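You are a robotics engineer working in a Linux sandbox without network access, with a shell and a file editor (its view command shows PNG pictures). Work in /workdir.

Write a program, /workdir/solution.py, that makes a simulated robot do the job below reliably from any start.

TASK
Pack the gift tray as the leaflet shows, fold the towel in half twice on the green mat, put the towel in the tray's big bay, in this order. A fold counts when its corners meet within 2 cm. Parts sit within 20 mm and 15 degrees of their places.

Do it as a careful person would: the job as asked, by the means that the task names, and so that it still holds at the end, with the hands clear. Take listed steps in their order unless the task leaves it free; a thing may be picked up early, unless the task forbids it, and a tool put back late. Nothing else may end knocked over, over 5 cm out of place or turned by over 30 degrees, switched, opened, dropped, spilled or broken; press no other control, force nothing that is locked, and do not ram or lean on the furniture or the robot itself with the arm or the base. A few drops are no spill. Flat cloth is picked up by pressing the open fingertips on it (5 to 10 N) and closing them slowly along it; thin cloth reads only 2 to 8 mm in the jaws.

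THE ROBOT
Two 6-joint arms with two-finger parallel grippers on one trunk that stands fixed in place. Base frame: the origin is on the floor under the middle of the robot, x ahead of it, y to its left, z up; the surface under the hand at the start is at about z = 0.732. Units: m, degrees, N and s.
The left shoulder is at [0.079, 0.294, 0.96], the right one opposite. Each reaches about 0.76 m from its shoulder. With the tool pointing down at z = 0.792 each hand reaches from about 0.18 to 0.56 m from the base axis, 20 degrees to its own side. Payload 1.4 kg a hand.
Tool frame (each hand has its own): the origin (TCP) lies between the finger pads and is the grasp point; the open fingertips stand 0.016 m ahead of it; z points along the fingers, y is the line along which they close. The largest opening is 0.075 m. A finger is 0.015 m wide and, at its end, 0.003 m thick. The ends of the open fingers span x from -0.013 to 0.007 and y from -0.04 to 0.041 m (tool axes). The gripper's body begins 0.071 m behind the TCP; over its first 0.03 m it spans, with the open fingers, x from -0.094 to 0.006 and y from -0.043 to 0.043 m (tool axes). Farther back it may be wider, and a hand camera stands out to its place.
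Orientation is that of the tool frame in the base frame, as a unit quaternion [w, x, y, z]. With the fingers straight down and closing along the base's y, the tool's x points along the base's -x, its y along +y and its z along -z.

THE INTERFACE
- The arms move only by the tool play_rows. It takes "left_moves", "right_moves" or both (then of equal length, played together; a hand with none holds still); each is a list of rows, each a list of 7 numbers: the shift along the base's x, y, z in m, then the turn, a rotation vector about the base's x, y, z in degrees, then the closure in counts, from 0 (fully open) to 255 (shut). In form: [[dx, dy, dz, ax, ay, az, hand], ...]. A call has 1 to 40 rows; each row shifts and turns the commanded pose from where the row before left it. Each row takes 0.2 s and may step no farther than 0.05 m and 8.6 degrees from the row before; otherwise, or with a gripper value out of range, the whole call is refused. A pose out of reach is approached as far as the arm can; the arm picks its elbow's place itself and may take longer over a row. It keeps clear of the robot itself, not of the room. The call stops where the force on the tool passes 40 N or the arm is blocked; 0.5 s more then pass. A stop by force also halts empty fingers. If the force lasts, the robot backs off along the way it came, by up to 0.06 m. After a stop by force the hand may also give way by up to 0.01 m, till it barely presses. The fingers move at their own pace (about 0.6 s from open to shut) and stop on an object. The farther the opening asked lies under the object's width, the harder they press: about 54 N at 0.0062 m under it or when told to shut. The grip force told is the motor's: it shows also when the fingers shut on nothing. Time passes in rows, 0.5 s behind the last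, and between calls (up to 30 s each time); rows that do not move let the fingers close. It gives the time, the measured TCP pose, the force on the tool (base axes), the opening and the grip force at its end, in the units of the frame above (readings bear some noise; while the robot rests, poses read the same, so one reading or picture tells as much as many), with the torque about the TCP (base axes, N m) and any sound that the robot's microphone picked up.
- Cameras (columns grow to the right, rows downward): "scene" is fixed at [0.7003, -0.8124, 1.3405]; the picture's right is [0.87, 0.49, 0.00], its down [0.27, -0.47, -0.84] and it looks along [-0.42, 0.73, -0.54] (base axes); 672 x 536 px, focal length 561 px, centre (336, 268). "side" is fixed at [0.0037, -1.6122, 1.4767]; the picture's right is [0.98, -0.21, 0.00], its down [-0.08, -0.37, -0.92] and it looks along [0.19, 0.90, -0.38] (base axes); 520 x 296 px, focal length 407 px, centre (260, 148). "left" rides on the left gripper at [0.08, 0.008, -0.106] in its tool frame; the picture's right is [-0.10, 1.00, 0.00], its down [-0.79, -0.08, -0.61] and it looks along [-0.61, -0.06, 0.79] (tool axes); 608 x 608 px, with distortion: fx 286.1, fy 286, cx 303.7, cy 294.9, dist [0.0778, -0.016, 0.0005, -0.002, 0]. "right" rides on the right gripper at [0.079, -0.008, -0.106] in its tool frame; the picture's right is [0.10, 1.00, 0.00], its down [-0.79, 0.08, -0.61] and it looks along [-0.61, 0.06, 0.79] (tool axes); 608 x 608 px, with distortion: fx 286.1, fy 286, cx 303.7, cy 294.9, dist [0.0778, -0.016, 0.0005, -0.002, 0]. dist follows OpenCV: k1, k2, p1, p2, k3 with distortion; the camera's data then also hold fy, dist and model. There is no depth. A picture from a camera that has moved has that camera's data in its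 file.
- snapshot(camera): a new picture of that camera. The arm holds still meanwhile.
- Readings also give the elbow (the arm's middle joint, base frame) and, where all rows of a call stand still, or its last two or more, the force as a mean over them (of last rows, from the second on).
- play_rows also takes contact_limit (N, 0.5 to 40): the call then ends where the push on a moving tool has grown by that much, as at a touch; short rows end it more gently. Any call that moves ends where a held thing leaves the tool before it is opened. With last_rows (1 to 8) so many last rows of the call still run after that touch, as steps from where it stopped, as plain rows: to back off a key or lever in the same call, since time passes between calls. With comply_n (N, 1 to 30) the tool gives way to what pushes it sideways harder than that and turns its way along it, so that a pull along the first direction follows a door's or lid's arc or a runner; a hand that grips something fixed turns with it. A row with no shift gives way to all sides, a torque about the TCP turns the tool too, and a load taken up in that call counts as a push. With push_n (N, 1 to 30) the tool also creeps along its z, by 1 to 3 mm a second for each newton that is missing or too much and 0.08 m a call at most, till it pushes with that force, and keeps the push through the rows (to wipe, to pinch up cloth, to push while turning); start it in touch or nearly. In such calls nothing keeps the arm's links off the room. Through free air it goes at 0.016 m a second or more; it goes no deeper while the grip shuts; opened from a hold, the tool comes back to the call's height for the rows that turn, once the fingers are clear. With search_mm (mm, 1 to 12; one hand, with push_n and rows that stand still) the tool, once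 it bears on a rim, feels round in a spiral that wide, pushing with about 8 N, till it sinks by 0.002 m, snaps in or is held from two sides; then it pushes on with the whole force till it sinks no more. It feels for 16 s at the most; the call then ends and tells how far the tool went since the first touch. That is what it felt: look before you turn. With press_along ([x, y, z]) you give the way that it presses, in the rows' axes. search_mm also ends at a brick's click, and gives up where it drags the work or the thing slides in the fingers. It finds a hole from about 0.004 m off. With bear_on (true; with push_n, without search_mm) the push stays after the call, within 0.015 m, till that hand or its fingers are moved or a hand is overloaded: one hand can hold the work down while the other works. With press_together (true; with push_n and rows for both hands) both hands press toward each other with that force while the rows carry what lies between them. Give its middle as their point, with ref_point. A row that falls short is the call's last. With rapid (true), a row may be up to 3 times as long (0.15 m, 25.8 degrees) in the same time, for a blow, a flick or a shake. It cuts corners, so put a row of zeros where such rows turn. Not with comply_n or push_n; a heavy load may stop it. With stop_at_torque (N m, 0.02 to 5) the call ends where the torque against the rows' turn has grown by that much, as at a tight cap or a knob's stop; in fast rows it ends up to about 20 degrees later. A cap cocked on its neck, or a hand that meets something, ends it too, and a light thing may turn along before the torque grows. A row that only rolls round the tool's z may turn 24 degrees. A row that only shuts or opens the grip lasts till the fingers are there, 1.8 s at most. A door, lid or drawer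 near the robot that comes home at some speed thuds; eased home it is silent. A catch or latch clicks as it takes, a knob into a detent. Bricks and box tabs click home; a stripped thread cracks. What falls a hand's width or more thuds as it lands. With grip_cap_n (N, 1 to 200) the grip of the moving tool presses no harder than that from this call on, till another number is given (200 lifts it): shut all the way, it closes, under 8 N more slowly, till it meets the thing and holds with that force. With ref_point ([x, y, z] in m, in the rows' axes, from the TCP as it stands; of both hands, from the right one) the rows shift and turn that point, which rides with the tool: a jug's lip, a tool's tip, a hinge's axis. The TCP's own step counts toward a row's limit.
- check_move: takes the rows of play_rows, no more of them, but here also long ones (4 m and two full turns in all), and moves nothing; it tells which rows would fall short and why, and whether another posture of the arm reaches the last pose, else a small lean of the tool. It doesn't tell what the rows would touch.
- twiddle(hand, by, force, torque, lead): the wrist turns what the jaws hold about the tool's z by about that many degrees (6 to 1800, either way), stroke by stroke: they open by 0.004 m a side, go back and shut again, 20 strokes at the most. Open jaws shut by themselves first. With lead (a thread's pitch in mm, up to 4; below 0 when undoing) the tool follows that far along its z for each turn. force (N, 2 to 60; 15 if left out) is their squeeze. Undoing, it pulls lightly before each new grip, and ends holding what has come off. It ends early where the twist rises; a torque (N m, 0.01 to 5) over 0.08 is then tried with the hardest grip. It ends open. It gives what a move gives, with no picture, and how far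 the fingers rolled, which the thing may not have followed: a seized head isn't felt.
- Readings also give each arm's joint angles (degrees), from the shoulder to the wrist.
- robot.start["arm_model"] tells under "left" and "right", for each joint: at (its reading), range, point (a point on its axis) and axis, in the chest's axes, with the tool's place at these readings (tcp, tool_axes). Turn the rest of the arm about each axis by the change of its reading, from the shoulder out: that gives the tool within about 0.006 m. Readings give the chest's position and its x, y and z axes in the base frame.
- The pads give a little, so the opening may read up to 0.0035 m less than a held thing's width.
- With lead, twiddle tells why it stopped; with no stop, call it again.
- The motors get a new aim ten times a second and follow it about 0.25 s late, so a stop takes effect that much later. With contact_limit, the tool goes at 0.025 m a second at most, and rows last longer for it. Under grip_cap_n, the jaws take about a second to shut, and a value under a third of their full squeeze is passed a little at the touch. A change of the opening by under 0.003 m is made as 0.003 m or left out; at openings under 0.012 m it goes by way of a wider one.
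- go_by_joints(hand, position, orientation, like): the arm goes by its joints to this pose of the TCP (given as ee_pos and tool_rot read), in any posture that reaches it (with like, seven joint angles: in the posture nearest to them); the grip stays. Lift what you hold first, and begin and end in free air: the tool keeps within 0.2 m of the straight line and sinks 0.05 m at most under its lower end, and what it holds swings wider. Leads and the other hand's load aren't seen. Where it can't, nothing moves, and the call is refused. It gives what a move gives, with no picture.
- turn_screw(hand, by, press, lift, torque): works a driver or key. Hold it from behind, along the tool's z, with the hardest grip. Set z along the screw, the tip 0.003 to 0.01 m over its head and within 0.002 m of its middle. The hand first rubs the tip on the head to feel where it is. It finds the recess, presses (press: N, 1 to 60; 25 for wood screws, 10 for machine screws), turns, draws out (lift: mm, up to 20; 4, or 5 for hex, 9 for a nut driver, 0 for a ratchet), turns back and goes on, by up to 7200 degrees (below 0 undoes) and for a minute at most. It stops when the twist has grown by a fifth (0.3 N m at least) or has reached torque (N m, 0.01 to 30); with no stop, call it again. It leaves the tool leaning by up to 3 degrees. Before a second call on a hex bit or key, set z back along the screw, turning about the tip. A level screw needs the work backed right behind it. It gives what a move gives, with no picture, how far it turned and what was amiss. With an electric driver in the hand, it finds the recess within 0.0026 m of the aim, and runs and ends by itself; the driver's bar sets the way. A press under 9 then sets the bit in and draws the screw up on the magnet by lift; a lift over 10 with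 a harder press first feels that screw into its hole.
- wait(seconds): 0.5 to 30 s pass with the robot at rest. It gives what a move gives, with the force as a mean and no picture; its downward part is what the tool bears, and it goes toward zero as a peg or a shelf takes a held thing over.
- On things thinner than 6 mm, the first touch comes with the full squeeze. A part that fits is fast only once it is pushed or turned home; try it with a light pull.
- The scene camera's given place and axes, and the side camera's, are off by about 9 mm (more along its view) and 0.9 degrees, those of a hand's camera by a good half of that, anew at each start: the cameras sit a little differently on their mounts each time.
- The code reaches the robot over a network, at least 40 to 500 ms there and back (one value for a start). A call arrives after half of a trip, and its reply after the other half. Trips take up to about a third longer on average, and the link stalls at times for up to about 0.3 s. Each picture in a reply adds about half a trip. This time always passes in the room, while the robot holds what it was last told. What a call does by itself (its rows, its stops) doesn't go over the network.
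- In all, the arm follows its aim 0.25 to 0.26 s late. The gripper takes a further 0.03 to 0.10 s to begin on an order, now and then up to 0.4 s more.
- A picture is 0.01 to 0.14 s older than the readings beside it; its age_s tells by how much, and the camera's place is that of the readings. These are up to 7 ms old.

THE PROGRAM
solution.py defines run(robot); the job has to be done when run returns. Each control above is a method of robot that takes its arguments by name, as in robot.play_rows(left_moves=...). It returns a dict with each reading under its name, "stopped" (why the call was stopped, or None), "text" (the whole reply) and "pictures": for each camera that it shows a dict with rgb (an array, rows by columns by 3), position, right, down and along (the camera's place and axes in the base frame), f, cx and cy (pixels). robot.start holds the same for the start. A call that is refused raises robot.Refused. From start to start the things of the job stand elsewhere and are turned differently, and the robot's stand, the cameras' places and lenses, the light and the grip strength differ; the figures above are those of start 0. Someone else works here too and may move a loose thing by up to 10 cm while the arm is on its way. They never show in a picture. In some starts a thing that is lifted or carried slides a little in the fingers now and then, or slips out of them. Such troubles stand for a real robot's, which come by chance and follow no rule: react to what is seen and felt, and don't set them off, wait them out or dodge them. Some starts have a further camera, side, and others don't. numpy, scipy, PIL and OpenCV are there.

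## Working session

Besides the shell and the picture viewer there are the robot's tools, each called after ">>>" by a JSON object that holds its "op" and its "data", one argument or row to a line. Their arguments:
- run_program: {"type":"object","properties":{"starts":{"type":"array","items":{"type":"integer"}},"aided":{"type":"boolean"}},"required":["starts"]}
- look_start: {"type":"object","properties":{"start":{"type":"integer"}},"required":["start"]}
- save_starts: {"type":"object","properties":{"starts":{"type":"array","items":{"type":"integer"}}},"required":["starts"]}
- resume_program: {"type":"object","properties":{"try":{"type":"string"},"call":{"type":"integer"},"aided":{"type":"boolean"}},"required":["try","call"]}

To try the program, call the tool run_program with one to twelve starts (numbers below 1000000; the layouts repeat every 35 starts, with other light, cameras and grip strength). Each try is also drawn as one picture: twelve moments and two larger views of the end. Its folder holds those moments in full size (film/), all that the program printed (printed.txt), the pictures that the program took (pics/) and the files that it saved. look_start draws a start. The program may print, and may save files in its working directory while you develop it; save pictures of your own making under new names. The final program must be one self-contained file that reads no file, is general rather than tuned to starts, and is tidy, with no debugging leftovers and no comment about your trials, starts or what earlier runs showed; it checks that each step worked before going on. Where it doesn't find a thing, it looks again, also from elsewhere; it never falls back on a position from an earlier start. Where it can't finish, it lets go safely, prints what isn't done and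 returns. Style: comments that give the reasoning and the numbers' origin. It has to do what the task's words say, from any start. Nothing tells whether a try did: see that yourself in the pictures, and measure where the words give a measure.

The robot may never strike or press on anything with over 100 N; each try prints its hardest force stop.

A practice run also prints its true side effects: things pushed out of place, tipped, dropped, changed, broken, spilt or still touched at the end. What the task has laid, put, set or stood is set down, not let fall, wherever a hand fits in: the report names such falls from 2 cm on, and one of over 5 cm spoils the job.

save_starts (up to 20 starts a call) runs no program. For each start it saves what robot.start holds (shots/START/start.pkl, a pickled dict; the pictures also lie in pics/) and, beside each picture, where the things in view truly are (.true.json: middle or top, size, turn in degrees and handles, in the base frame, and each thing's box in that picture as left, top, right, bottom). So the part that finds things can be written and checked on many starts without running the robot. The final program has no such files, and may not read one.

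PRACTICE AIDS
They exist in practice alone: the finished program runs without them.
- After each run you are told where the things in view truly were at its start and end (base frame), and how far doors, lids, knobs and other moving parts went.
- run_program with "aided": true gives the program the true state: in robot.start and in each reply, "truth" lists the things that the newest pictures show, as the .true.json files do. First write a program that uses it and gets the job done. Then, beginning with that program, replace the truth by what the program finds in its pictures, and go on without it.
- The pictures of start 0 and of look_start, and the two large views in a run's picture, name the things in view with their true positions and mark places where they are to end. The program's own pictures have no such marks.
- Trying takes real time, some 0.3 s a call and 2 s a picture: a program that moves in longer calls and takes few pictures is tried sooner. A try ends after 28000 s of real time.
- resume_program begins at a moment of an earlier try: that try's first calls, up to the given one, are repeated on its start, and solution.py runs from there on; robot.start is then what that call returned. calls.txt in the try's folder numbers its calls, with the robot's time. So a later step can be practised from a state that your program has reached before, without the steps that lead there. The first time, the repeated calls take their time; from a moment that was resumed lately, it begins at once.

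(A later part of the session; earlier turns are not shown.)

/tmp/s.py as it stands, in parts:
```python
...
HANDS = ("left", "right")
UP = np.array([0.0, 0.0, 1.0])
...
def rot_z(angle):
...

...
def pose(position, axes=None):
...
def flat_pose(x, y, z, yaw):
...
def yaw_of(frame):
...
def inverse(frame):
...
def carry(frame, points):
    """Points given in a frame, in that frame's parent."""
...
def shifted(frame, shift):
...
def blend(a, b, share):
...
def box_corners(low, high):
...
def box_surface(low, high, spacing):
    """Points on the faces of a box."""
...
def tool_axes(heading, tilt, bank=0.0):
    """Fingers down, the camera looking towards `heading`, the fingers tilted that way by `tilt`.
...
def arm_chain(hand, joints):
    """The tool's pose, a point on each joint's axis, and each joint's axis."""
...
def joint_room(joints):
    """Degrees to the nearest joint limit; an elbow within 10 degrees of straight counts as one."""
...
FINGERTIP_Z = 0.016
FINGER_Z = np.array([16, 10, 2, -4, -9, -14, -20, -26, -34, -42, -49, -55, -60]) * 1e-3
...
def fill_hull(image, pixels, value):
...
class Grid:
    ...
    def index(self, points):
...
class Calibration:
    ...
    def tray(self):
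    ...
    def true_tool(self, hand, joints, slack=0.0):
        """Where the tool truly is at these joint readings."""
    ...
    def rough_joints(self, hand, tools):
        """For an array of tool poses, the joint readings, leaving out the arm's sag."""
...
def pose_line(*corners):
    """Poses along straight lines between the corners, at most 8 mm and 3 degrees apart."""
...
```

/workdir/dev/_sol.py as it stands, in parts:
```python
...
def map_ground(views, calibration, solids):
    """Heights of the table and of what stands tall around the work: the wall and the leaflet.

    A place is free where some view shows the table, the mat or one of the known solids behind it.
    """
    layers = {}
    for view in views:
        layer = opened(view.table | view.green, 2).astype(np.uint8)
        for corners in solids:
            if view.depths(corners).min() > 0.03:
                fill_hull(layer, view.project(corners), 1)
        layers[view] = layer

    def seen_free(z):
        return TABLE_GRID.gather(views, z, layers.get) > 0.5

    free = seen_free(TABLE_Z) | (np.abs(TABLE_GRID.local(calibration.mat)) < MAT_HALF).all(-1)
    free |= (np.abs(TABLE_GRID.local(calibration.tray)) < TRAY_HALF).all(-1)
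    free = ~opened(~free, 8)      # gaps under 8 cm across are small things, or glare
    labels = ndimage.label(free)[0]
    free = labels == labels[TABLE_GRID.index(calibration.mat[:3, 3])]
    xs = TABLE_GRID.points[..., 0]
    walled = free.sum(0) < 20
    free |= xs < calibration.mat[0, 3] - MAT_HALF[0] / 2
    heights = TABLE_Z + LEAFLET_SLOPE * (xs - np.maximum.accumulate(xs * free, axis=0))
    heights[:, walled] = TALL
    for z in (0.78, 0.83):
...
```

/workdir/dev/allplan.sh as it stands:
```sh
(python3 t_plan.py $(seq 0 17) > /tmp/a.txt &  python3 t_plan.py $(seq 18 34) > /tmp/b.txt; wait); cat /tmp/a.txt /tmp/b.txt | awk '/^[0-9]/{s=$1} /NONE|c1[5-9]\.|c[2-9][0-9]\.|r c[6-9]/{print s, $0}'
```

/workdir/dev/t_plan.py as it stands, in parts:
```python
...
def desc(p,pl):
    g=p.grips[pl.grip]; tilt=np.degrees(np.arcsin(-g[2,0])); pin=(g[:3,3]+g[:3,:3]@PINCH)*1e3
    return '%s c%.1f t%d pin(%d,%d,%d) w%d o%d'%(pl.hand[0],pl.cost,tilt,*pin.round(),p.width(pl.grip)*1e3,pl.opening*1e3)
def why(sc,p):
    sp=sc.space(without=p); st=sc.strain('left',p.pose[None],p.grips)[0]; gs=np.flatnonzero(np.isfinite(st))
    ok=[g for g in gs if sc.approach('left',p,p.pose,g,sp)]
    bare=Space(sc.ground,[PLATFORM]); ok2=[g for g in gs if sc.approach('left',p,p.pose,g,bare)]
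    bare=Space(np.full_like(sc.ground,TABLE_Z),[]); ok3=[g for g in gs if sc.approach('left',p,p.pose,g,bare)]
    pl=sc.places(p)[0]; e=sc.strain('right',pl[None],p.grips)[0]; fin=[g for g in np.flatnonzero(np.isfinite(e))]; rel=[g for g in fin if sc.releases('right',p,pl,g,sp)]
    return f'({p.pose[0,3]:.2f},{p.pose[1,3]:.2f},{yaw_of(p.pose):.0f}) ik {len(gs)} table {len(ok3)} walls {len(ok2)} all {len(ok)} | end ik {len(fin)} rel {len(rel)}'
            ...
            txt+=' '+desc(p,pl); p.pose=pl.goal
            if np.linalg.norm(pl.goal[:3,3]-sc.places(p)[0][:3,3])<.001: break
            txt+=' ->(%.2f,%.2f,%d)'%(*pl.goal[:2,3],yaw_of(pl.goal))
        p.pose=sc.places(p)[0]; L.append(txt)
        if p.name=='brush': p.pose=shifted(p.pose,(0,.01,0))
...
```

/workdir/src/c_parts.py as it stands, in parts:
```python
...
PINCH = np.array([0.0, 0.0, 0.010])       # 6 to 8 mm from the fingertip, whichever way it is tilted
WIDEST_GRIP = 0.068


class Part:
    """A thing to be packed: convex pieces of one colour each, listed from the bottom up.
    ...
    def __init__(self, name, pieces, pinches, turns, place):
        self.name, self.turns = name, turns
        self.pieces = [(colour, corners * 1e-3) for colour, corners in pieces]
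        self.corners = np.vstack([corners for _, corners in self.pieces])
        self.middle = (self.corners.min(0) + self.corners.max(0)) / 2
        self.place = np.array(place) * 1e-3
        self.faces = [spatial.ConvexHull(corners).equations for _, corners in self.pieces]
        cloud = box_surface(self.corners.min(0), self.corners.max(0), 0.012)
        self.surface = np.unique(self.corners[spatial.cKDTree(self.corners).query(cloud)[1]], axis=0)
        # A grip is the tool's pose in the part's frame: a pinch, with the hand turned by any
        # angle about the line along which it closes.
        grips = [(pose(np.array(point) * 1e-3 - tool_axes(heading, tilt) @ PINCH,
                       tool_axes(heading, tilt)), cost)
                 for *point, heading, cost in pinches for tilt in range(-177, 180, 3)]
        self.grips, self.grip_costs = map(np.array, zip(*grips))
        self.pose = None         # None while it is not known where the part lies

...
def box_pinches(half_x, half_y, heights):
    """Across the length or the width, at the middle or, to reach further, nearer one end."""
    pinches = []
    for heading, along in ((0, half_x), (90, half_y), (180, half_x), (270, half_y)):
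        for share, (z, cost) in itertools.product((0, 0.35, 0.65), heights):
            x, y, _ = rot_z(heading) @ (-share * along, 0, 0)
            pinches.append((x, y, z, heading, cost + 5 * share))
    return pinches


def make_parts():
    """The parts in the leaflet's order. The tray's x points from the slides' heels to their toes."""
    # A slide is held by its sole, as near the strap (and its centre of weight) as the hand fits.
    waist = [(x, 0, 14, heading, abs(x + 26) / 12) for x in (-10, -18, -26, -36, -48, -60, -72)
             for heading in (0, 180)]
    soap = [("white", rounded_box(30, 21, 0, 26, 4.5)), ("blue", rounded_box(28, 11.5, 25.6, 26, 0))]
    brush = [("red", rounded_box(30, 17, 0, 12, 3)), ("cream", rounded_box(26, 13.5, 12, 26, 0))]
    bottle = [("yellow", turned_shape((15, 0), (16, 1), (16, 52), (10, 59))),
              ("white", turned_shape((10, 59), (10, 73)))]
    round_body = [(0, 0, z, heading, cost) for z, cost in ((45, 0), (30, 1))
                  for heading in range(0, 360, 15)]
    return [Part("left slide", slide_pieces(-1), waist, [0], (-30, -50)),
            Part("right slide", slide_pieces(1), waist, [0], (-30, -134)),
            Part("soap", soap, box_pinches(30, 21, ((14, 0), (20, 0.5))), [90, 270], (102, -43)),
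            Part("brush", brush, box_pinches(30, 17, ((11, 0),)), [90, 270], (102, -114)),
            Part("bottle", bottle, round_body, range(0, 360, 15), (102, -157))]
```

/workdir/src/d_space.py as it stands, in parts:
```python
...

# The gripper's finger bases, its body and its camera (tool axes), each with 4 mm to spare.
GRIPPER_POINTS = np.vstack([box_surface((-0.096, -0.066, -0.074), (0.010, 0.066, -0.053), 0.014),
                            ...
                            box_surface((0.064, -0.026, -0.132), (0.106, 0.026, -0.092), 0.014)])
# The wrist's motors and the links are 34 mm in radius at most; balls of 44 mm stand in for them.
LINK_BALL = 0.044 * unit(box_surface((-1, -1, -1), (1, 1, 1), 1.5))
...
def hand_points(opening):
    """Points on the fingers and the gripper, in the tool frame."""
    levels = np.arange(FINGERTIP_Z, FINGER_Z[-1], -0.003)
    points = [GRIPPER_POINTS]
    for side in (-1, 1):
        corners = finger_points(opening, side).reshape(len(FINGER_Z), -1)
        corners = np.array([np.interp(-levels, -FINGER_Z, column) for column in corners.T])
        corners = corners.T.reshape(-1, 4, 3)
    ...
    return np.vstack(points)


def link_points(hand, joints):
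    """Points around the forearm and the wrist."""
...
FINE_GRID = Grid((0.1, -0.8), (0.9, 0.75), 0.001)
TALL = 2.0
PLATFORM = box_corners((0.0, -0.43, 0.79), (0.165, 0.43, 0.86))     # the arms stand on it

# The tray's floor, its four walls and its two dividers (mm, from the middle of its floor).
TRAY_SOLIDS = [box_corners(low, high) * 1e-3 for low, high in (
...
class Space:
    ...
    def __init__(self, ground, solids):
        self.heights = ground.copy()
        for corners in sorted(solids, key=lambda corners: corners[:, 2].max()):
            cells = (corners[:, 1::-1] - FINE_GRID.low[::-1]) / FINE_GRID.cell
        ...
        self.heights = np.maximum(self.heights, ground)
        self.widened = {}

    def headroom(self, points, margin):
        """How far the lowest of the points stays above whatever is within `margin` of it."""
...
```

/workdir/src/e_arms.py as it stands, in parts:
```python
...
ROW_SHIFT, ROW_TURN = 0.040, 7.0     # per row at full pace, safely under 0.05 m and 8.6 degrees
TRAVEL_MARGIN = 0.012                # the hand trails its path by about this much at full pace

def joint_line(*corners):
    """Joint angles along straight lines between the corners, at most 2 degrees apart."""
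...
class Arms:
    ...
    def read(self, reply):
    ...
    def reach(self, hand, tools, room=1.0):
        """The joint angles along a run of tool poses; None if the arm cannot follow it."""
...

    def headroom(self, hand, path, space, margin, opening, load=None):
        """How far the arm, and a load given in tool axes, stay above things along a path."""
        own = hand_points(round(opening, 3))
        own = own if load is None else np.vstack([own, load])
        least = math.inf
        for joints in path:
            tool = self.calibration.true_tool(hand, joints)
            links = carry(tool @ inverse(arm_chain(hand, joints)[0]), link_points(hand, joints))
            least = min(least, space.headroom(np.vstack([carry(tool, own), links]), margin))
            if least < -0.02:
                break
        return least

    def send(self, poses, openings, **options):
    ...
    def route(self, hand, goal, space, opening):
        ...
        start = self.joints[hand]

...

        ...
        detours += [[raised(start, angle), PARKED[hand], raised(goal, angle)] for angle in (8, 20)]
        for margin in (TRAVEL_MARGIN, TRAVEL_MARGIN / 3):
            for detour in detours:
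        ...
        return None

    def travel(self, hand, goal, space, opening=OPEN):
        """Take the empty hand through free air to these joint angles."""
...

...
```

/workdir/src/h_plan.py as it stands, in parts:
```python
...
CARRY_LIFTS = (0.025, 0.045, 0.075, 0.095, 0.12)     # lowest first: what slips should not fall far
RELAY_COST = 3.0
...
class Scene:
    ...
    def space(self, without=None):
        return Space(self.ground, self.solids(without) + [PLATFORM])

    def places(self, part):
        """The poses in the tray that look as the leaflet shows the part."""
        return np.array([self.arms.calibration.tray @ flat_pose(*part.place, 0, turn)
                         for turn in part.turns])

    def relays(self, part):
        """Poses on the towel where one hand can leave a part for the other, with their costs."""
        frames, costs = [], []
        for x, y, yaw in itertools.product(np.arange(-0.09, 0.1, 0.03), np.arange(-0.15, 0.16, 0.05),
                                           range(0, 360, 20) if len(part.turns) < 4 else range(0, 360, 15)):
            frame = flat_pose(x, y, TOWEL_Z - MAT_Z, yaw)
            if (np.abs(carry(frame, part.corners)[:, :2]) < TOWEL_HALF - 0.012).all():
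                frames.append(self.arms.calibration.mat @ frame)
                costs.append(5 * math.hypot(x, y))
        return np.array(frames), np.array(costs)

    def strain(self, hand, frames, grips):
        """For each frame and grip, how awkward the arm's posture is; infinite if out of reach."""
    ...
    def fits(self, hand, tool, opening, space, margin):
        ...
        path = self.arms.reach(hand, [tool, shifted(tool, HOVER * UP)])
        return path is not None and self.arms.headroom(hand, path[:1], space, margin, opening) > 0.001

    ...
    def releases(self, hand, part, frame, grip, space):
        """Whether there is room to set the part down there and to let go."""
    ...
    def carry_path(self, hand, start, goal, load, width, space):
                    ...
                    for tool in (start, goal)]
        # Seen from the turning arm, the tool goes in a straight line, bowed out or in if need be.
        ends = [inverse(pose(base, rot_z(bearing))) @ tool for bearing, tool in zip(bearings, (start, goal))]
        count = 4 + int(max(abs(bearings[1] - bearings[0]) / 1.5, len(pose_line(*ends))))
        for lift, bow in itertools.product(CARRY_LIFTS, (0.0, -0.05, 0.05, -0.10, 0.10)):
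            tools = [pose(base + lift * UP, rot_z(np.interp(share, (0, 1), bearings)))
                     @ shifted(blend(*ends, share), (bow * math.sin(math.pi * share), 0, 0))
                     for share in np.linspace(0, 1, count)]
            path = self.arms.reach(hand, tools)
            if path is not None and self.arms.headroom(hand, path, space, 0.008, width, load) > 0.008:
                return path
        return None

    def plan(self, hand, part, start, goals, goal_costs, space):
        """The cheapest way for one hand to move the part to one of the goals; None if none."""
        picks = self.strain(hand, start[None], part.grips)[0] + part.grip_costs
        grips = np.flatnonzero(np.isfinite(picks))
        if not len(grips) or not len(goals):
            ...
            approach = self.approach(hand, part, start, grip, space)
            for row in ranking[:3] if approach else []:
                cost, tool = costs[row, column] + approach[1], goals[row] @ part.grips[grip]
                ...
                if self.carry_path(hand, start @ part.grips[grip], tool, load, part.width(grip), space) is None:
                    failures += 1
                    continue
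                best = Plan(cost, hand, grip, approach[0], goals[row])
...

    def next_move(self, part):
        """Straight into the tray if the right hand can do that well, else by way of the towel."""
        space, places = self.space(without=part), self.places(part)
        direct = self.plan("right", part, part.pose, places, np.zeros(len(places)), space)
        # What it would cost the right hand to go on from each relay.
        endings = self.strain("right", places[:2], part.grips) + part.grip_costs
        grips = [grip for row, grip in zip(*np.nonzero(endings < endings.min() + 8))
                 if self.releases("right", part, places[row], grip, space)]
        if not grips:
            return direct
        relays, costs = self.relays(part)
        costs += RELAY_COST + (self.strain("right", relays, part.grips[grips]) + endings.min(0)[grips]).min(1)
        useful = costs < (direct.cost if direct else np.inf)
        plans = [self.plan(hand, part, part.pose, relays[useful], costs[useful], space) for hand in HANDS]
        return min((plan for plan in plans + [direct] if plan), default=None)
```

```bash
cd /workdir; cut -c1-330 runs/008_start0/out.txt
```

```text
#1 t2.4 (0+2.7) 9  r [0.2816, -0.42, 0.9706] [-28   1 105  69  90  -3] F [5.0, -1.3, 2.9] w 0.075 0.1  
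#2 t4.2 (3+2.3) 6  l [0.2905, 0.3101, 0.9696] [ -2  -4 110  69  90  -2] F [4.6, -1.1, 2.3] w 0.075 0.1  
0 0.3 every row is in reach
0 0.28 every row is in reach
0 0.26 every row is in reach
0 0.24 every row is in reach
0 0.22 left hand would fall short: row 1, 2 (row 1: the arm would meet the robot's body; short by 0.018 m and 1.0 degrees; no clear posture reaches the last pose from here; it does with the tool turned by [-11.0, 11.0, 0.0] degrees about the base axes)
0 0.2 left hand would fall short: row 1, 2 (row 1: the arm would meet the robot's body; short by 0.041 m and 1.0 degrees; no clear posture reaches the last pose from here; it does with the tool turned by [-11.0, 11.0, 0.0] degrees about the base axes)
15 0.3 every row is in reach
15 0.28 left hand would fall short: row 2 (row 2: the arm would meet the robot's body; short by 0.026 m and 0.0 degrees; no clear posture reaches the last pose from here; it does with the tool turned by [-10.0, 11.0, -3.0] degrees about the base axes)
15 0.26 left hand would fall short: row 1, 2 (row 1: the arm would meet the robot's body; short by 0.004 m and 0.0 degrees; no clear posture reaches the last pose from here; it does with the tool turned by [0.0, 15.0, 0.0] degrees about the base axes)
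15 0.24 left hand would fall short: row 1, 2 (row 1: the arm would meet the robot's body; short by 0.031 m and 2.0 degrees; no clear posture reaches the last pose from here; it does with the tool turned by [-20.0, 21.0, -6.0] degrees about the base axes)
15 0.22 left hand would fall short: row 1, 2 (row 1: the arm would meet the robot's body; short by 0.048 m and 4.0 degrees; no clear posture reaches the last pose from here; it does with the tool turned by [0.0, 30.0, 0.0] degrees about the base axes)
15 0.2 left hand would fall short: row 1, 2 (row 1: the arm would meet the robot's body; short by 0.063 m and 4.0 degrees; no clear posture reaches the last pose from here; it does with the tool turned by [0.0, 30.0, 0.0] degrees about the base axes)
30 0.3 left hand would fall short: row 2 (row 2: the arm would meet the robot's body; short by 0.057 m and 0.0 degrees; no clear posture reaches the last pose from here; it does with the tool turned by [0.0, 15.0, 0.0] degrees about the base axes)
30 0.28 left hand would fall short: row 2 (row 2: the arm would meet the robot's body; short by 0.06 m and 0.0 degrees; no clear posture reaches the last pose from here; it does with the tool turned by [0.0, 30.0, 0.0] degrees about the base axes)
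30 0.26 left hand would fall short: row 1, 2 (row 1: the arm would meet the robot's body; short by 0.04 m and 8.0 degrees; no clear posture reaches the last pose from here; it does with the tool turned by [0.0, 30.0, 0.0] degrees about the base axes)
30 0.24 ik
30 0.22 ik
30 0.2 ik
45 0.3 ik
45 0.28 ik
45 0.26 ik
45 0.24 ik
45 0.22 ik
45 0.2 ik
-12 0.3 every row is in reach
-12 0.28 every row is in reach
-12 0.26 every row is in reach
-12 0.24 every row is in reach
-12 0.22 every row is in reach
-12 0.2 left hand would fall short: row 1, 2 (row 1: the arm would meet the robot's body; short by 0.011 m and 1.0 degrees; another posture of the arm reaches the last pose)
top 0.8 left hand would fall short: row 2 (row 2: the arm would meet the robot's body; short by 0.077 m and 0.0 degrees; no clear posture reaches the last pose from here)
top 0.82 left hand would fall short: row 2 (row 2: the arm would meet the robot's body; short by 0.057 m and 0.0 degrees; no clear posture reaches the last pose from here)
top 0.84 left hand would fall short: row 2 (row 2: the arm would meet the robot's body; short by 0.038 m and 0.0 degrees; no clear posture reaches the last pose from here)
top 0.86 left hand would fall short: row 2 (row 2: the arm would meet the robot's body; short by 0.017 m and 0.0 degrees; no clear posture reaches the last pose from here)
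top 0.88 every row is in reach
top 0.9 every row is in reach
side 0.2 left hand would fall short: row 1, 2 (row 1: the arm would meet the robot's body; short by 0.022 m and 7.0 degrees; no clear posture reaches the last pose from here; it does with the tool turned by [0.0, 30.0, 0.0] degrees about the base axes)
side 0.19 left hand would fall short: row 1, 2 (row 1: the arm would meet the robot's body; short by 0.044 m and 13.0 degrees; no clear posture reaches the last pose from here)
side 0.18 left hand would fall short: row 1, 2 (row 1: the arm would meet the robot's body; short by 0.045 m and 13.0 degrees; no clear posture reaches the last pose from here)
side 0.17 left hand would fall short: row 1, 2 (row 1: the arm would meet the robot's body; short by 0.046 m and 13.0 degrees; no clear posture reaches the last pose from here)
side 0.16 left hand would fall short: row 1, 2 (row 1: the arm would meet the robot's body; short by 0.047 m and 13.0 degrees; no clear posture reaches the last pose from here)
side 0.15 left hand would fall short: row 1, 2 (row 1: the arm would meet the robot's body; short by 0.047 m and 13.0 degrees; no clear posture reaches the last pose from here)
```

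```bash
cd /workdir; python3 - <<'E'
p='/workdir/src/d_space.py'; s=open(p).read()
a=s.index("# The gripper's finger bases"); b=s.index("# The wrist's motors")
s=s[:a]+'''# The gripper's body and its camera (tool axes), each with 3 mm to spare.
GRIPPER_POINTS = np.vstack([box_surface((-0.097, -0.046, -0.104), (0.009, 0.046, -0.055), 0.018),
                            box_surface((0.065, -0.026, -0.131), (0.105, 0.026, -0.093), 0.014)])
'''+s[b:]
s=s.replace("levels = np.arange(FINGERTIP_Z, FINGER_Z[-1], -0.003)","levels = np.arange(FINGERTIP_Z, -0.072, -0.003)")
a=s.index('PLATFORM = '); b=s.index("# The tray's floor")
s=s[:a]+'''# The platform on which the arms stand, and their feet, as far as the robot keeps clear of them.
ROBOT_SOLIDS = [box_corners((0.0, -0.43, 0.79), (0.165, 0.43, 0.85)),
                box_corners((0.0, 0.24, 0.85), (0.135, 0.36, 1.0)),
                box_corners((0.0, -0.36, 0.85), (0.135, -0.24, 1.0))]
'''+s[b:]
open(p,'w').write(s)
p='/workdir/src/e_arms.py'; s=open(p).read()
s=s.replace('''    def headroom(self, hand, path, space, margin, opening, load=None):
        """How far the arm, and a load given in tool axes, stay above things along a path."""
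        own = hand_points(round(opening, 3))
        own = own if load is None else np.vstack([own, load])
        least = math.inf
        for joints in path:
            tool = self.calibration.true_tool(hand, joints)
            links = carry(tool @ inverse(arm_chain(hand, joints)[0]), link_points(hand, joints))
            least = min(least, space.headroom(np.vstack([carry(tool, own), links]), margin))
            if least < -0.02:
                break
        return least
''','''    def headroom(self, hand, joints, space, margin, opening, load=()):
        """How far the arm, and a load given in tool axes, stay above things within the margin."""
        tool = self.calibration.true_tool(hand, joints)
        links = carry(tool @ inverse(arm_chain(hand, joints)[0]), link_points(hand, joints))
        own = np.vstack([hand_points(round(opening, 3)), np.reshape(load, (-1, 3))])
        return space.headroom(np.vstack([carry(tool, own), links]), margin)

    def is_free(self, hand, path, space, opening, load=()):
        """Whether a path keeps its distance, which may shrink within 6 degrees of its ends."""
        from_ends = np.minimum(np.abs(path - path[0]).max(1), np.abs(path - path[-1]).max(1))
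        for k in np.argsort(np.arange(len(path)) % 5, kind="stable"):     # coarse first
            margin = TRAVEL_MARGIN if from_ends[k] > 6 else 0.0
            if from_ends[k] > 1 and self.headroom(hand, path[k], space, margin, opening, load) < margin:
                return False
        return True
''')
a=s.index("        for margin in (TRAVEL_MARGIN, TRAVEL_MARGIN / 3)"); b=s.index("    def travel")
s=s[:a]+'''        paths = (joint_line(start, *detour, goal) for detour in detours)
        return next((path for path in paths if self.is_free(hand, path, space, opening)), None)

'''+s[b:]
s=s.replace("TRAVEL_MARGIN = 0.012 ","TRAVEL_MARGIN = 0.010 ")
open(p,'w').write(s)
p='/workdir/src/h_plan.py'; s=open(p).read()
s=s.replace("+ [PLATFORM])","+ ROBOT_SOLIDS)").replace("self.arms.headroom(hand, path[:1], space","self.arms.headroom(hand, path[0], space")
a=s.index("        for lift, bow in"); b=s.index("    def plan(")
s=s[:a]+'''        shares = np.linspace(0, 1, count)
        for lift, bow, lag in itertools.product(CARRY_LIFTS, (0.0, -0.06, 0.06), (0.0, 0.35)):
            tools = [pose(base + lift * UP, rot_z(np.interp(share, (0, 1), bearings)))
                     @ shifted(blend(*ends, np.interp(share, (lag, 1), (0, 1))),
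                               (bow * math.sin(math.pi * share), 0, 0)) for share in shares]
            if (joint_room(self.arms.calibration.rough_joints(hand, np.array(tools))) > 1).all():
                path = self.arms.reach(hand, tools, room=0.0)
                if path is not None and self.arms.is_free(hand, path, space, width, load):
                    return path
        return None

'''+s[b:]
s=s.replace("bowed out or in if need be.","bowed out or in if need be;\n        # with a lag, the arm first only swings, which takes the hand away from the wall.")
open(p,'w').write(s)
p='/workdir/src/c_parts.py'; s=open(p).read()
s=s.replace('''        for share, (z, cost) in itertools.product((0, 0.35, 0.65), heights):
            x, y, _ = rot_z(heading) @ (-share * along, 0, 0)
            pinches.append((x, y, z, heading, cost + 5 * share))''','''        for share, (z, cost), skew in itertools.product((0, 0.35, 0.65), heights, SKEWS):
            x, y, _ = rot_z(heading) @ (-share * along, 0, 0)
            pinches.append((x, y, z, heading + skew, cost + 5 * share + abs(skew) * SKEW_COST))''')
s=s.replace('''    waist = [(x, 0, 14, heading, abs(x + 26) / 12) for x in (-10, -18, -26, -36, -48, -60, -72)
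             for heading in (0, 180)]''','''    waist = [(x, 0, 14, heading + skew, abs(x + 26) / 12 + abs(skew) * SKEW_COST)
             for x in (-10, -18, -26, -36, -48, -60, -72) for heading in (0, 180) for skew in SKEWS]''')
s=s.replace("WIDEST_GRIP = 0.068\n","WIDEST_GRIP = 0.068\n# A hand that cannot stand square to a part takes it askew; the closing jaws then turn the part.\nSKEWS, SKEW_COST = (0, -12, 12, -24, 24), 0.5\n")
s=s.replace('''        grips = [(pose(np.array(point) * 1e-3 - tool_axes(heading, tilt) @ PINCH,
                       tool_axes(heading, tilt)), cost)
                 for *point, heading, cost in pinches for tilt in range(-177, 180, 3)]
        self.grips, self.grip_costs = map(np.array, zip(*grips))''','''        tilts = np.array([pose(-tool_axes(0, tilt) @ PINCH, tool_axes(0, tilt)) for tilt in range(-180, 180, 3)])
        self.grips = np.vstack([flat_pose(x * 1e-3, y * 1e-3, z * 1e-3, heading) @ tilts
                                for x, y, z, heading, _ in pinches])
        self.grip_costs = np.repeat([pinch[-1] for pinch in pinches], len(tilts))''')
open(p,'w').write(s)
p='/workdir/dev/t_plan.py'; s=open(p).read()
s=s.replace('[PLATFORM]','ROBOT_SOLIDS').replace("t%d pin","t%d h%d pin").replace("pl.cost,tilt,","pl.cost,tilt,round(np.degrees(np.arctan2(-g[0,1],g[1,1]))*-1*-1),")
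open(p,'w').write(s)
E
cd dev; time bash allplan.sh
```

```text
0    bottle: NONE!!! (0.65,0.12,-3) ik 135 table 109 walls 75 all 75 | end ik 654 rel 280
1    soap: l c24.7 t51 h12 pin(-20,0,20) w46 o60 ->(0.40,-0.06,-59) r c1.4 t18 h90 pin(0,0,20) w60 o75
5    brush: l c17.8 t48 h0 pin(0,0,11) w34 o40 ->(0.45,0.09,-40) r c1.1 t21 h90 pin(0,0,11) w60 o75
9    soap: l c21.8 t45 h-24 pin(0,0,14) w58 o75 ->(0.40,-0.01,-40) r c1.3 t18 h90 pin(0,0,20) w60 o75
10 10 14s left sl: NONE!!! (0.29,0.37,-34) ik 2088 table 563 walls 0 all 0 | end ik 1452 rel 259
13 13 9s left sl: NONE!!! (0.35,0.43,-171) ik 1072 table 406 walls 0 all 0 | end ik 1200 rel 244
14    soap: l c21.5 t45 h24 pin(0,0,14) w58 o75 ->(0.45,-0.01,-59) r c1.4 t18 h90 pin(0,0,20) w60 o75
19    brush: l c15.5 t48 h0 pin(-11,0,11) w34 o54 ->(0.49,0.04,-40) r c3.9 t21 h90 pin(0,-6,11) w60 o75
20    right s: r c6.3 t33 h0 pin(-18,0,14) w64 o75
21    soap: NONE!!! (0.76,0.21,-59) ik 40 table 0 walls 0 all 0 | end ik 707 rel 4
21    brush: NONE!!! (0.65,0.31,73) ik 286 table 131 walls 131 all 125 | end ik 255 rel 0
23    soap: NONE!!! (0.77,0.28,59) ik 42 table 0 walls 0 all 0 | end ik 1032 rel 7
24    soap: l c22.7 t51 h168 pin(20,0,20) w46 o66 ->(0.43,0.04,140) r c1.2 t18 h-90 pin(0,0,20) w60 o75
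31    brush: l c21.2 t45 h24 pin(0,0,11) w44 o64 ->(0.45,-0.01,-59) r c1.2 t21 h90 pin(0,0,11) w60 o75
34 34 15s left sl: NONE!!! (0.30,0.41,-148) ik 1132 table 448 walls 0 all 0 | end ik 1629 rel 258
real	2m42.391s
user	4m29.136s
sys	0m19.702s
```

```bash
cd /workdir; python3 - <<'E'
p='/workdir/src/d_space.py'; s=open(p).read()
a=s.index("        for corners in sorted(solids"); b=s.index("        self.widened = {}")
s=s[:a]+'''        for corners in solids:
            low, high = FINE_GRID.index(corners.min(0)), FINE_GRID.index(corners.max(0))
            window = np.s_[low[0]:high[0] + 1, low[1]:high[1] + 1]
            cells = FINE_GRID.points[window]
            covered = np.zeros(cells.shape[:2], np.uint8)
            fill_hull(covered, (corners[:, :2] - cells[0, 0])[:, ::-1] / FINE_GRID.cell, 1)
            faces = spatial.ConvexHull(corners).equations
            faces = faces[faces[:, 2] > 0.1]
            tops = (-(cells @ faces[:, :2].T + faces[:, 3]) / faces[:, 2]).min(-1)
            self.heights[window] = np.maximum(self.heights[window], covered * tops)
'''+s[b:]
open(p,'w').write(s)
p='/workdir/src/h_plan.py'; s=open(p).read()
a=s.index("        # Seen from the turning arm"); b=s.index("            if (joint_room(self.arms")
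s=s[:a]+'''        ends = [inverse(pose(base, rot_z(bearing))) @ tool for bearing, tool in zip(bearings, (start, goal))]
        count = 6 + int(abs(bearings[1] - bearings[0]) / 2 + len(pose_line(*ends)) / 2)
        # The arm swings, and seen from it the tool goes in a line, bowed in or out if need be.
        # Swinging first takes the hand away from the wall; swinging last, from the leaflet.
        orders = (((0, 1), (0, 1)), ((0, 0.7), (0.35, 1)), ((0.35, 1), (0, 0.7)))
        for lift, bow, (swing, line) in itertools.product(CARRY_LIFTS, (0.0, -0.06, 0.06), orders):
            tools = [pose(base + lift * UP, rot_z(np.interp(share, swing, bearings)))
                     @ shifted(blend(*ends, np.interp(share, line, (0, 1))),
                               (bow * math.sin(math.pi * share), 0, 0))
                     for share in np.linspace(0, 1, count)]
'''+s[b:]
a=s.index("    def places"); b=s.index("    def relays")
s=s[:a]+'''    def places(self, part):
        """The poses in the tray that look as the leaflet shows the part, with their costs.

        Where the hand does not fit in, a small part may be let go of askew or a few mm up.
        """
        leeway = [(0, 0, 0, 0)]
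        if len(part.turns) == 2:
            leeway += [(x, z, yaw, 3 + 0.5 * (z + abs(yaw)) - 0.2 * x)
                       for x, z, yaw in itertools.product((0, -3), (0, 3, 7), (0, -5, 5))]
        frames = [self.arms.calibration.tray @ flat_pose(*part.place + (x * 1e-3, 0), z * 1e-3, turn + yaw)
                  for x, z, yaw, _ in leeway for turn in part.turns]
        return np.array(frames), np.repeat([cost for *_, cost in leeway], len(part.turns)).astype(float)

'''+s[b:]
a=s.index("    def next_move")
s=s[:a]+'''    def next_move(self, part):
        """Straight into the tray if the right hand can do that well, else by way of the towel."""
        space, (places, place_costs) = self.space(without=part), self.places(part)
        direct = self.plan("right", part, part.pose, places, place_costs, space)
        # The best grips for the last move tell what it would cost to go on from each relay.
        square = np.flatnonzero(part.grip_costs < 4)
        endings = self.strain("right", places, part.grips[square]) + part.grip_costs[square] + place_costs[:, None]
        grips = {}
        for row, column in zip(*np.unravel_index(np.argsort(endings, axis=None), endings.shape)):
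            if len(grips) == 24 or endings[row, column] > min(grips.values(), default=50) + 3:
                break
            if self.releases("right", part, places[row], square[column], space):
                grips.setdefault(square[column], endings[row, column])
        if not grips:
            return direct
        relays, costs = self.relays(part)
        costs += RELAY_COST + (self.strain("right", relays, part.grips[list(grips)]) + list(grips.values())).min(1)
        useful = costs < min(direct.cost if direct else np.inf, costs.min() + 6)
        plans = [self.plan(hand, part, part.pose, relays[useful], costs[useful], space) for hand in HANDS]
        return min((plan for plan in plans + [direct] if plan), default=None)
'''
s=s.replace("for row in ranking[:3] if approach else []:","for row in ranking[:20] if approach else []:").replace('''                    failures += 1
                    continue''','''                    failures += 1
                    break''')
s=s.replace("grips = np.flatnonzero(np.isfinite(picks))","grips = np.flatnonzero(picks < picks.min() + 20)")
open(p,'w').write(s)
p='/workdir/src/c_parts.py'; s=open(p).read()
s=s.replace("SKEWS]\n    soap","SKEWS]\n    waist += [(18, 0, 42, heading, 6) for heading in (90, 270)]\n    soap")
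s=s.replace("WIDEST_GRIP = 0.068","WIDEST_GRIP = 0.069")
open(p,'w').write(s)
p='/workdir/dev/t_plan.py'; s=open(p).read()
s=s.replace("sc.places(p)[0][:3,3])<.001","sc.places(p)[0][0][:3,3])<.012").replace("p.pose=sc.places(p)[0];","p.pose=sc.places(p)[0][0];").replace("pl=sc.places(p)[0];","pl=sc.places(p)[0][0];")
s=s.replace("if np.linalg.norm(pl.goal","if np.linalg.norm(pl.goal[:3,3]-sc.places(p)[0][0][:3,3])>.001 and pl.goal[1,3]<sc.arms.calibration.tray[1,3]: txt+=' LEEWAY'+str(((pl.goal[:3,3]-sc.places(p)[0][0][:3,3])*1e3).round())+str(round(yaw_of(pl.goal)))\n            if np.linalg.norm(pl.goal")
open(p,'w').write(s)
E
cd dev; sed -i 's/NONE|/NONE|LEEWAY|h-*90 pin.18|/' allplan.sh; time bash allplan.sh
```

```text
1    soap: l c24.7 t51 h12 pin(-20,0,20) w46 o60 ->(0.40,-0.06,-59) r c1.4 t18 h90 pin(0,0,20) w60 o75
5    brush: l c17.8 t48 h0 pin(0,0,11) w34 o40 ->(0.45,0.09,-40) r c1.1 t21 h90 pin(0,0,11) w60 o75
9    soap: l c21.8 t45 h-24 pin(0,0,14) w58 o75 ->(0.40,-0.01,-40) r c1.3 t18 h90 pin(0,0,20) w60 o75
10 10 10s left sl: l c21.7 t36 h90 pin(18,0,42) w67 o75 ->(0.40,-0.06,-59) r c4.4 t12 h0 pin(-26,0,14) w62 o75
13 13 6s left sl: l c17.4 t36 h-90 pin(18,0,42) w67 o75 ->(0.45,-0.01,40) r c1.4 t21 h0 pin(-26,0,14) w62 o75
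14    soap: l c21.5 t45 h24 pin(0,0,14) w58 o75 ->(0.45,-0.01,-59) r c1.4 t18 h90 pin(0,0,20) w60 o75
20    right s: r c6.3 t33 h0 pin(-18,0,14) w64 o75
21    soap: NONE!!! (0.76,0.21,-59) ik 40 table 0 walls 0 all 0 | end ik 707 rel 4
23    soap: NONE!!! (0.77,0.28,59) ik 42 table 0 walls 0 all 0 | end ik 1032 rel 7
24    soap: l c22.7 t51 h168 pin(20,0,20) w46 o66 ->(0.43,0.04,140) r c1.2 t18 h-90 pin(0,0,20) w60 o75
31    brush: l c21.2 t45 h24 pin(0,0,11) w44 o64 ->(0.45,-0.01,-59) r c1.2 t24 h90 pin(0,0,11) w60 o75
34 34 9s left sl: l c20.1 t29 h-90 pin(18,0,42) w67 o75 ->(0.35,-0.01,40) r c1.8 t18 h0 pin(-26,0,14) w62 o75
real	1m59.224s
user	3m17.309s
sys	0m15.329s
```

```bash
cd /workdir; ls; ls src dev runs; wc -l src/* dev/*.py; cat src/a_geom.py
```

```text
dev
mont.py
pics
runs
shots
solution.py
src
start0
tools_list.py
dev:
_sol.py
aid.py
allplan.sh
build.py
cal0.pkl
cal3.pkl
cal6.pkl
carve.py
chk_survey.py
doe.py
e1.py
e2.py
e3.py
e4.py
fitm.py
geo.py
geo2.py
kin.py
kin_.py
ld.py
lib0.py
mot.py
ov.py
pnp.py
stereo.py
t_cal.py
t_col.py
t_plan.py
t_wb.py

runs:
003_start0
004_start0
005_start0
005_start3
005_start6
006_start0
007_start0
007_start21
007_start24
008_start0

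src:
a_geom.py
b_calib.py
c_parts.py
d_space.py
e_arms.py
f_survey.py
g_sight.py
h_plan.py
   205 src/a_geom.py
   398 src/b_calib.py
   124 src/c_parts.py
    75 src/d_space.py
   196 src/e_arms.py
    87 src/f_survey.py
    33 src/g_sight.py
   156 src/h_plan.py
  1274 dev/_sol.py
    37 dev/aid.py
     9 dev/build.py
    21 dev/carve.py
    10 dev/chk_survey.py
    67 dev/doe.py
    23 dev/e1.py
    24 dev/e2.py
    18 dev/e3.py
    17 dev/e4.py
    59 dev/fitm.py
    27 dev/geo.py
     7 dev/geo2.py
    44 dev/kin.py
    35 dev/kin_.py
    21 dev/ld.py
    22 dev/lib0.py
    44 dev/mot.py
    12 dev/ov.py
    67 dev/pnp.py
    19 dev/stereo.py
    22 dev/t_cal.py
    24 dev/t_col.py
    41 dev/t_plan.py
    21 dev/t_wb.py
  3239 total
"""Pack the bath-set gift tray, fold the towel twice and lay it in the tray's big bay.

The readings put a hand up to some degrees off, so the program first calibrates both arms and
their cameras on the mat and the tray, and then plans in true coordinates (m, degrees).
"""
import collections
import functools
import itertools
import math

import cv2
import numpy as np
from scipy import ndimage, spatial

HANDS = ("left", "right")
UP = np.array([0.0, 0.0, 1.0])

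# Sizes of the things of the job. Heights are above the floor.
TABLE_Z = 0.730
MAT_Z = 0.732
MAT_HALF = np.array([0.160, 0.210])
TRAY_HALF = np.array([0.135, 0.185])
TRAY_TOP_Z = 0.766
TRAY_FLOOR_Z = 0.735


class Trouble(Exception):
    """A step of the job could not be done."""


# ---------------------------------------------------------------------------------------------
# Poses and kinematics
# ---------------------------------------------------------------------------------------------

def rotation(vector):
    return cv2.Rodrigues(np.radians(np.asarray(vector, float)))[0]


def rotation_vector(matrix):
    return np.degrees(cv2.Rodrigues(np.ascontiguousarray(matrix))[0].ravel())


def rot_x(angle):
    c, s = math.cos(math.radians(angle)), math.sin(math.radians(angle))
    return np.array([[1, 0, 0], [0, c, -s], [0, s, c]])


def rot_y(angle):
    c, s = math.cos(math.radians(angle)), math.sin(math.radians(angle))
    return np.array([[c, 0, s], [0, 1, 0], [-s, 0, c]])


def rot_z(angle):
    c, s = math.cos(math.radians(angle)), math.sin(math.radians(angle))
    return np.array([[c, -s, 0], [s, c, 0], [0, 0, 1]])


def wrap(angle, period=360.0):
    return (angle + period / 2) % period - period / 2


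def unit(vector):
    return vector / np.maximum(np.linalg.norm(vector, axis=-1, keepdims=True), 1e-12)


def pose(position, axes=None):
    result = np.eye(4)
    result[:3, 3] = position
    if axes is not None:
        result[:3, :3] = axes
    return result


def flat_pose(x, y, z, yaw):
    return pose((x, y, z), rot_z(yaw))


def yaw_of(frame):
    return math.degrees(math.atan2(frame[1, 0], frame[0, 0]))


def inverse(frame):
    return pose(-frame[:3, :3].T @ frame[:3, 3], frame[:3, :3].T)


def carry(frame, points):
    """Points given in a frame, in that frame's parent."""
    return np.asarray(points, float) @ frame[:3, :3].T + frame[:3, 3]


def shifted(frame, shift):
    return pose(frame[:3, 3] + shift, frame[:3, :3])


def blend(a, b, share):
    turn = rotation(share * rotation_vector(b[:3, :3] @ a[:3, :3].T))
    return pose(a[:3, 3] + share * (b[:3, 3] - a[:3, 3]), turn @ a[:3, :3])


def gap(a, b):
    """Distance and angle between two poses."""
    return (np.linalg.norm(b[:3, 3] - a[:3, 3]),
            np.linalg.norm(rotation_vector(b[:3, :3] @ a[:3, :3].T)))


def box_corners(low, high):
    return np.array(list(itertools.product(*zip(low, high))), float)


def box_surface(low, high, spacing):
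    """Points on the faces of a box."""
    lines = [np.linspace(a, b, 2 + int((b - a) / spacing)) for a, b in zip(low, high)]
    points = np.stack(np.meshgrid(*lines, indexing="ij"), -1).reshape(-1, 3)
    return points[(np.isclose(points, low) | np.isclose(points, high)).any(1)]


def tool_axes(heading, tilt, bank=0.0):
    """Fingers down, the camera looking towards `heading`, the fingers tilted that way by `tilt`.

    Without bank the closing line stays level, so both fingertips are equally high.
    """
    return rot_z(heading) @ rot_y(-tilt) @ rot_x(bank) @ np.diag([-1.0, 1.0, -1.0])


# Link lengths and joint ranges as arm_model gives them (its locked third joint is left out).
SHOULDER_OFFSET, UPPER_ARM, FOREARM, WRIST_LINK = 0.020, 0.2640, 0.2522, 0.0740
FOREARM_BEND = 13.75
TCP_FROM_WRIST = np.array([0.0437, 0.0, 0.1663])
JOINT_RANGE = np.array([[-148, 173], [-88, 118], [2, 175], [-88, 88], [2, 178], [-118, 118]], float)
MIRROR = {"left": -1.0, "right": 1.0}
ARM_BASE = {"left": np.array([0.06, 0.30, 0.96]), "right": np.array([0.06, -0.30, 0.96])}


def arm_chain(hand, joints):
    """The tool's pose, a point on each joint's axis, and each joint's axis."""
    side = MIRROR[hand]
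    plane = rot_z(side * joints[0])
    shoulder = ARM_BASE[hand] + plane[:, 0] * SHOULDER_OFFSET
    elbow = shoulder + plane @ rot_y(joints[1])[:, 2] * UPPER_ARM
    pitch = elbow + plane @ rot_y(joints[1] + joints[2] - FOREARM_BEND)[:, 2] * FOREARM
    link = plane @ rot_y(joints[1] + joints[2] + joints[3])
    wrist = pitch + link[:, 2] * WRIST_LINK
    axes = link @ rot_x(side * (joints[4] - 90)) @ rot_z(side * joints[5])
    across = plane[:, 1]
    return (pose(wrist + axes @ TCP_FROM_WRIST, axes),
            np.array([ARM_BASE[hand], shoulder, elbow, pitch, wrist, wrist]),
            np.array([side * UP, across, across, across, side * link[:, 0], side * axes[:, 2]]))


def solve_arm(hand, tools):
    """The joint angles (elbow up) for one tool pose or an array of them; NaN where too far away."""
    side = MIRROR[hand]
    x, y, z = np.moveaxis(tools[..., :3, 3] - tools[..., :3, :3] @ TCP_FROM_WRIST - ARM_BASE[hand], -1, 0)
    bearing = np.arctan2(y, x)
    # The tool's axes as seen in the arm's own upright plane.
    c, s = np.cos(bearing)[..., None], np.sin(bearing)[..., None]
    ahead = c * tools[..., 0, :3] + s * tools[..., 1, :3]
    aside = c * tools[..., 1, :3] - s * tools[..., 0, :3]
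    pitch = np.arctan2(ahead[..., 2], tools[..., 2, 2]) % (2 * np.pi)
    swing = -np.arcsin(np.clip(aside[..., 2], -1, 1))
    roll = np.arctan2(aside[..., 0], aside[..., 1])
    out = np.hypot(x, y) - SHOULDER_OFFSET - WRIST_LINK * np.sin(pitch)
    up = z - WRIST_LINK * np.cos(pitch)
    cosine = (out ** 2 + up ** 2 - UPPER_ARM ** 2 - FOREARM ** 2) / (2 * UPPER_ARM * FOREARM)
    bend = np.arccos(np.where(np.abs(cosine) <= 1, cosine, np.nan))
    shoulder = np.arctan2(out, up) - np.arctan2(FOREARM * np.sin(bend), UPPER_ARM + FOREARM * cosine)
    elbow = bend + math.radians(FOREARM_BEND)
    return np.degrees(np.stack([side * bearing, shoulder, elbow, pitch - shoulder - elbow,
                                np.pi / 2 + side * swing, side * roll], -1))


def joint_room(joints):
    """Degrees to the nearest joint limit; an elbow within 10 degrees of straight counts as one."""
    room = np.minimum(joints - JOINT_RANGE[:, 0], JOINT_RANGE[:, 1] - joints).min(-1)
    return np.nan_to_num(np.minimum(room, joints[..., 2] - FOREARM_BEND - 10), nan=-180.0)


def gravity_torques(tool, points, axes):
    """Rough torque of the arm's own weight about each joint (N m), from masses of a light arm."""
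    masses = np.array([1.2, 0.5, 0.6, 0.4, 0.4, 0.7])
    places = np.array([(points[1] + points[2]) / 2, points[2], (points[2] + points[3]) / 2,
                       points[3], points[4], points[4] + tool[:3, :3] @ (0.01, 0.0, 0.07)])
    beyond = np.arange(6) >= np.array([0, 0, 2, 4, 5, 5])[:, None]
    lever = (beyond * masses) @ places - (beyond @ masses)[:, None] * points
    return 9.81 * (lever[:, 0] * axes[:, 1] - lever[:, 1] * axes[:, 0])


# One finger, seen from the side and from the camera (tool axes, stereo from two openings):
# for each z, the x of its flaring far edge and its thickness. Its near edge is straight.
FINGER_NEAR_X = 0.0055
FINGERTIP_Z = 0.016
FINGER_Z = np.array([16, 10, 2, -4, -9, -14, -20, -26, -34, -42, -49, -55, -60]) * 1e-3
FINGER_FAR_X = np.array([-6, -10.5, -18.5, -24, -28.5, -33.5, -38, -44, -53, -64, -77, -90, -92]) * 1e-3
FINGER_THICKNESS = np.array([3.2, 3.9, 5.3, 6.4, 7.3, 8.6, 10.3, 12.8, 16.3, 19.0, 21.8, 23.6, 24]) * 1e-3
FINGER_PAD = 0.001      # the visible inner face lies this far behind the opening that is read
OPEN = 0.075


def finger_points(opening, side):
    """Corners of one finger's cross-sections: (section, corner, xyz), outer corners first."""
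    inner = np.full_like(FINGER_Z, side * (opening / 2 + FINGER_PAD))
    outer = side * (opening / 2 + FINGER_THICKNESS)
    near = np.full_like(FINGER_Z, FINGER_NEAR_X)
    return np.stack([np.c_[near, outer, FINGER_Z], np.c_[FINGER_FAR_X, outer, FINGER_Z],
                     np.c_[FINGER_FAR_X, inner, FINGER_Z], np.c_[near, inner, FINGER_Z]], axis=1)
```

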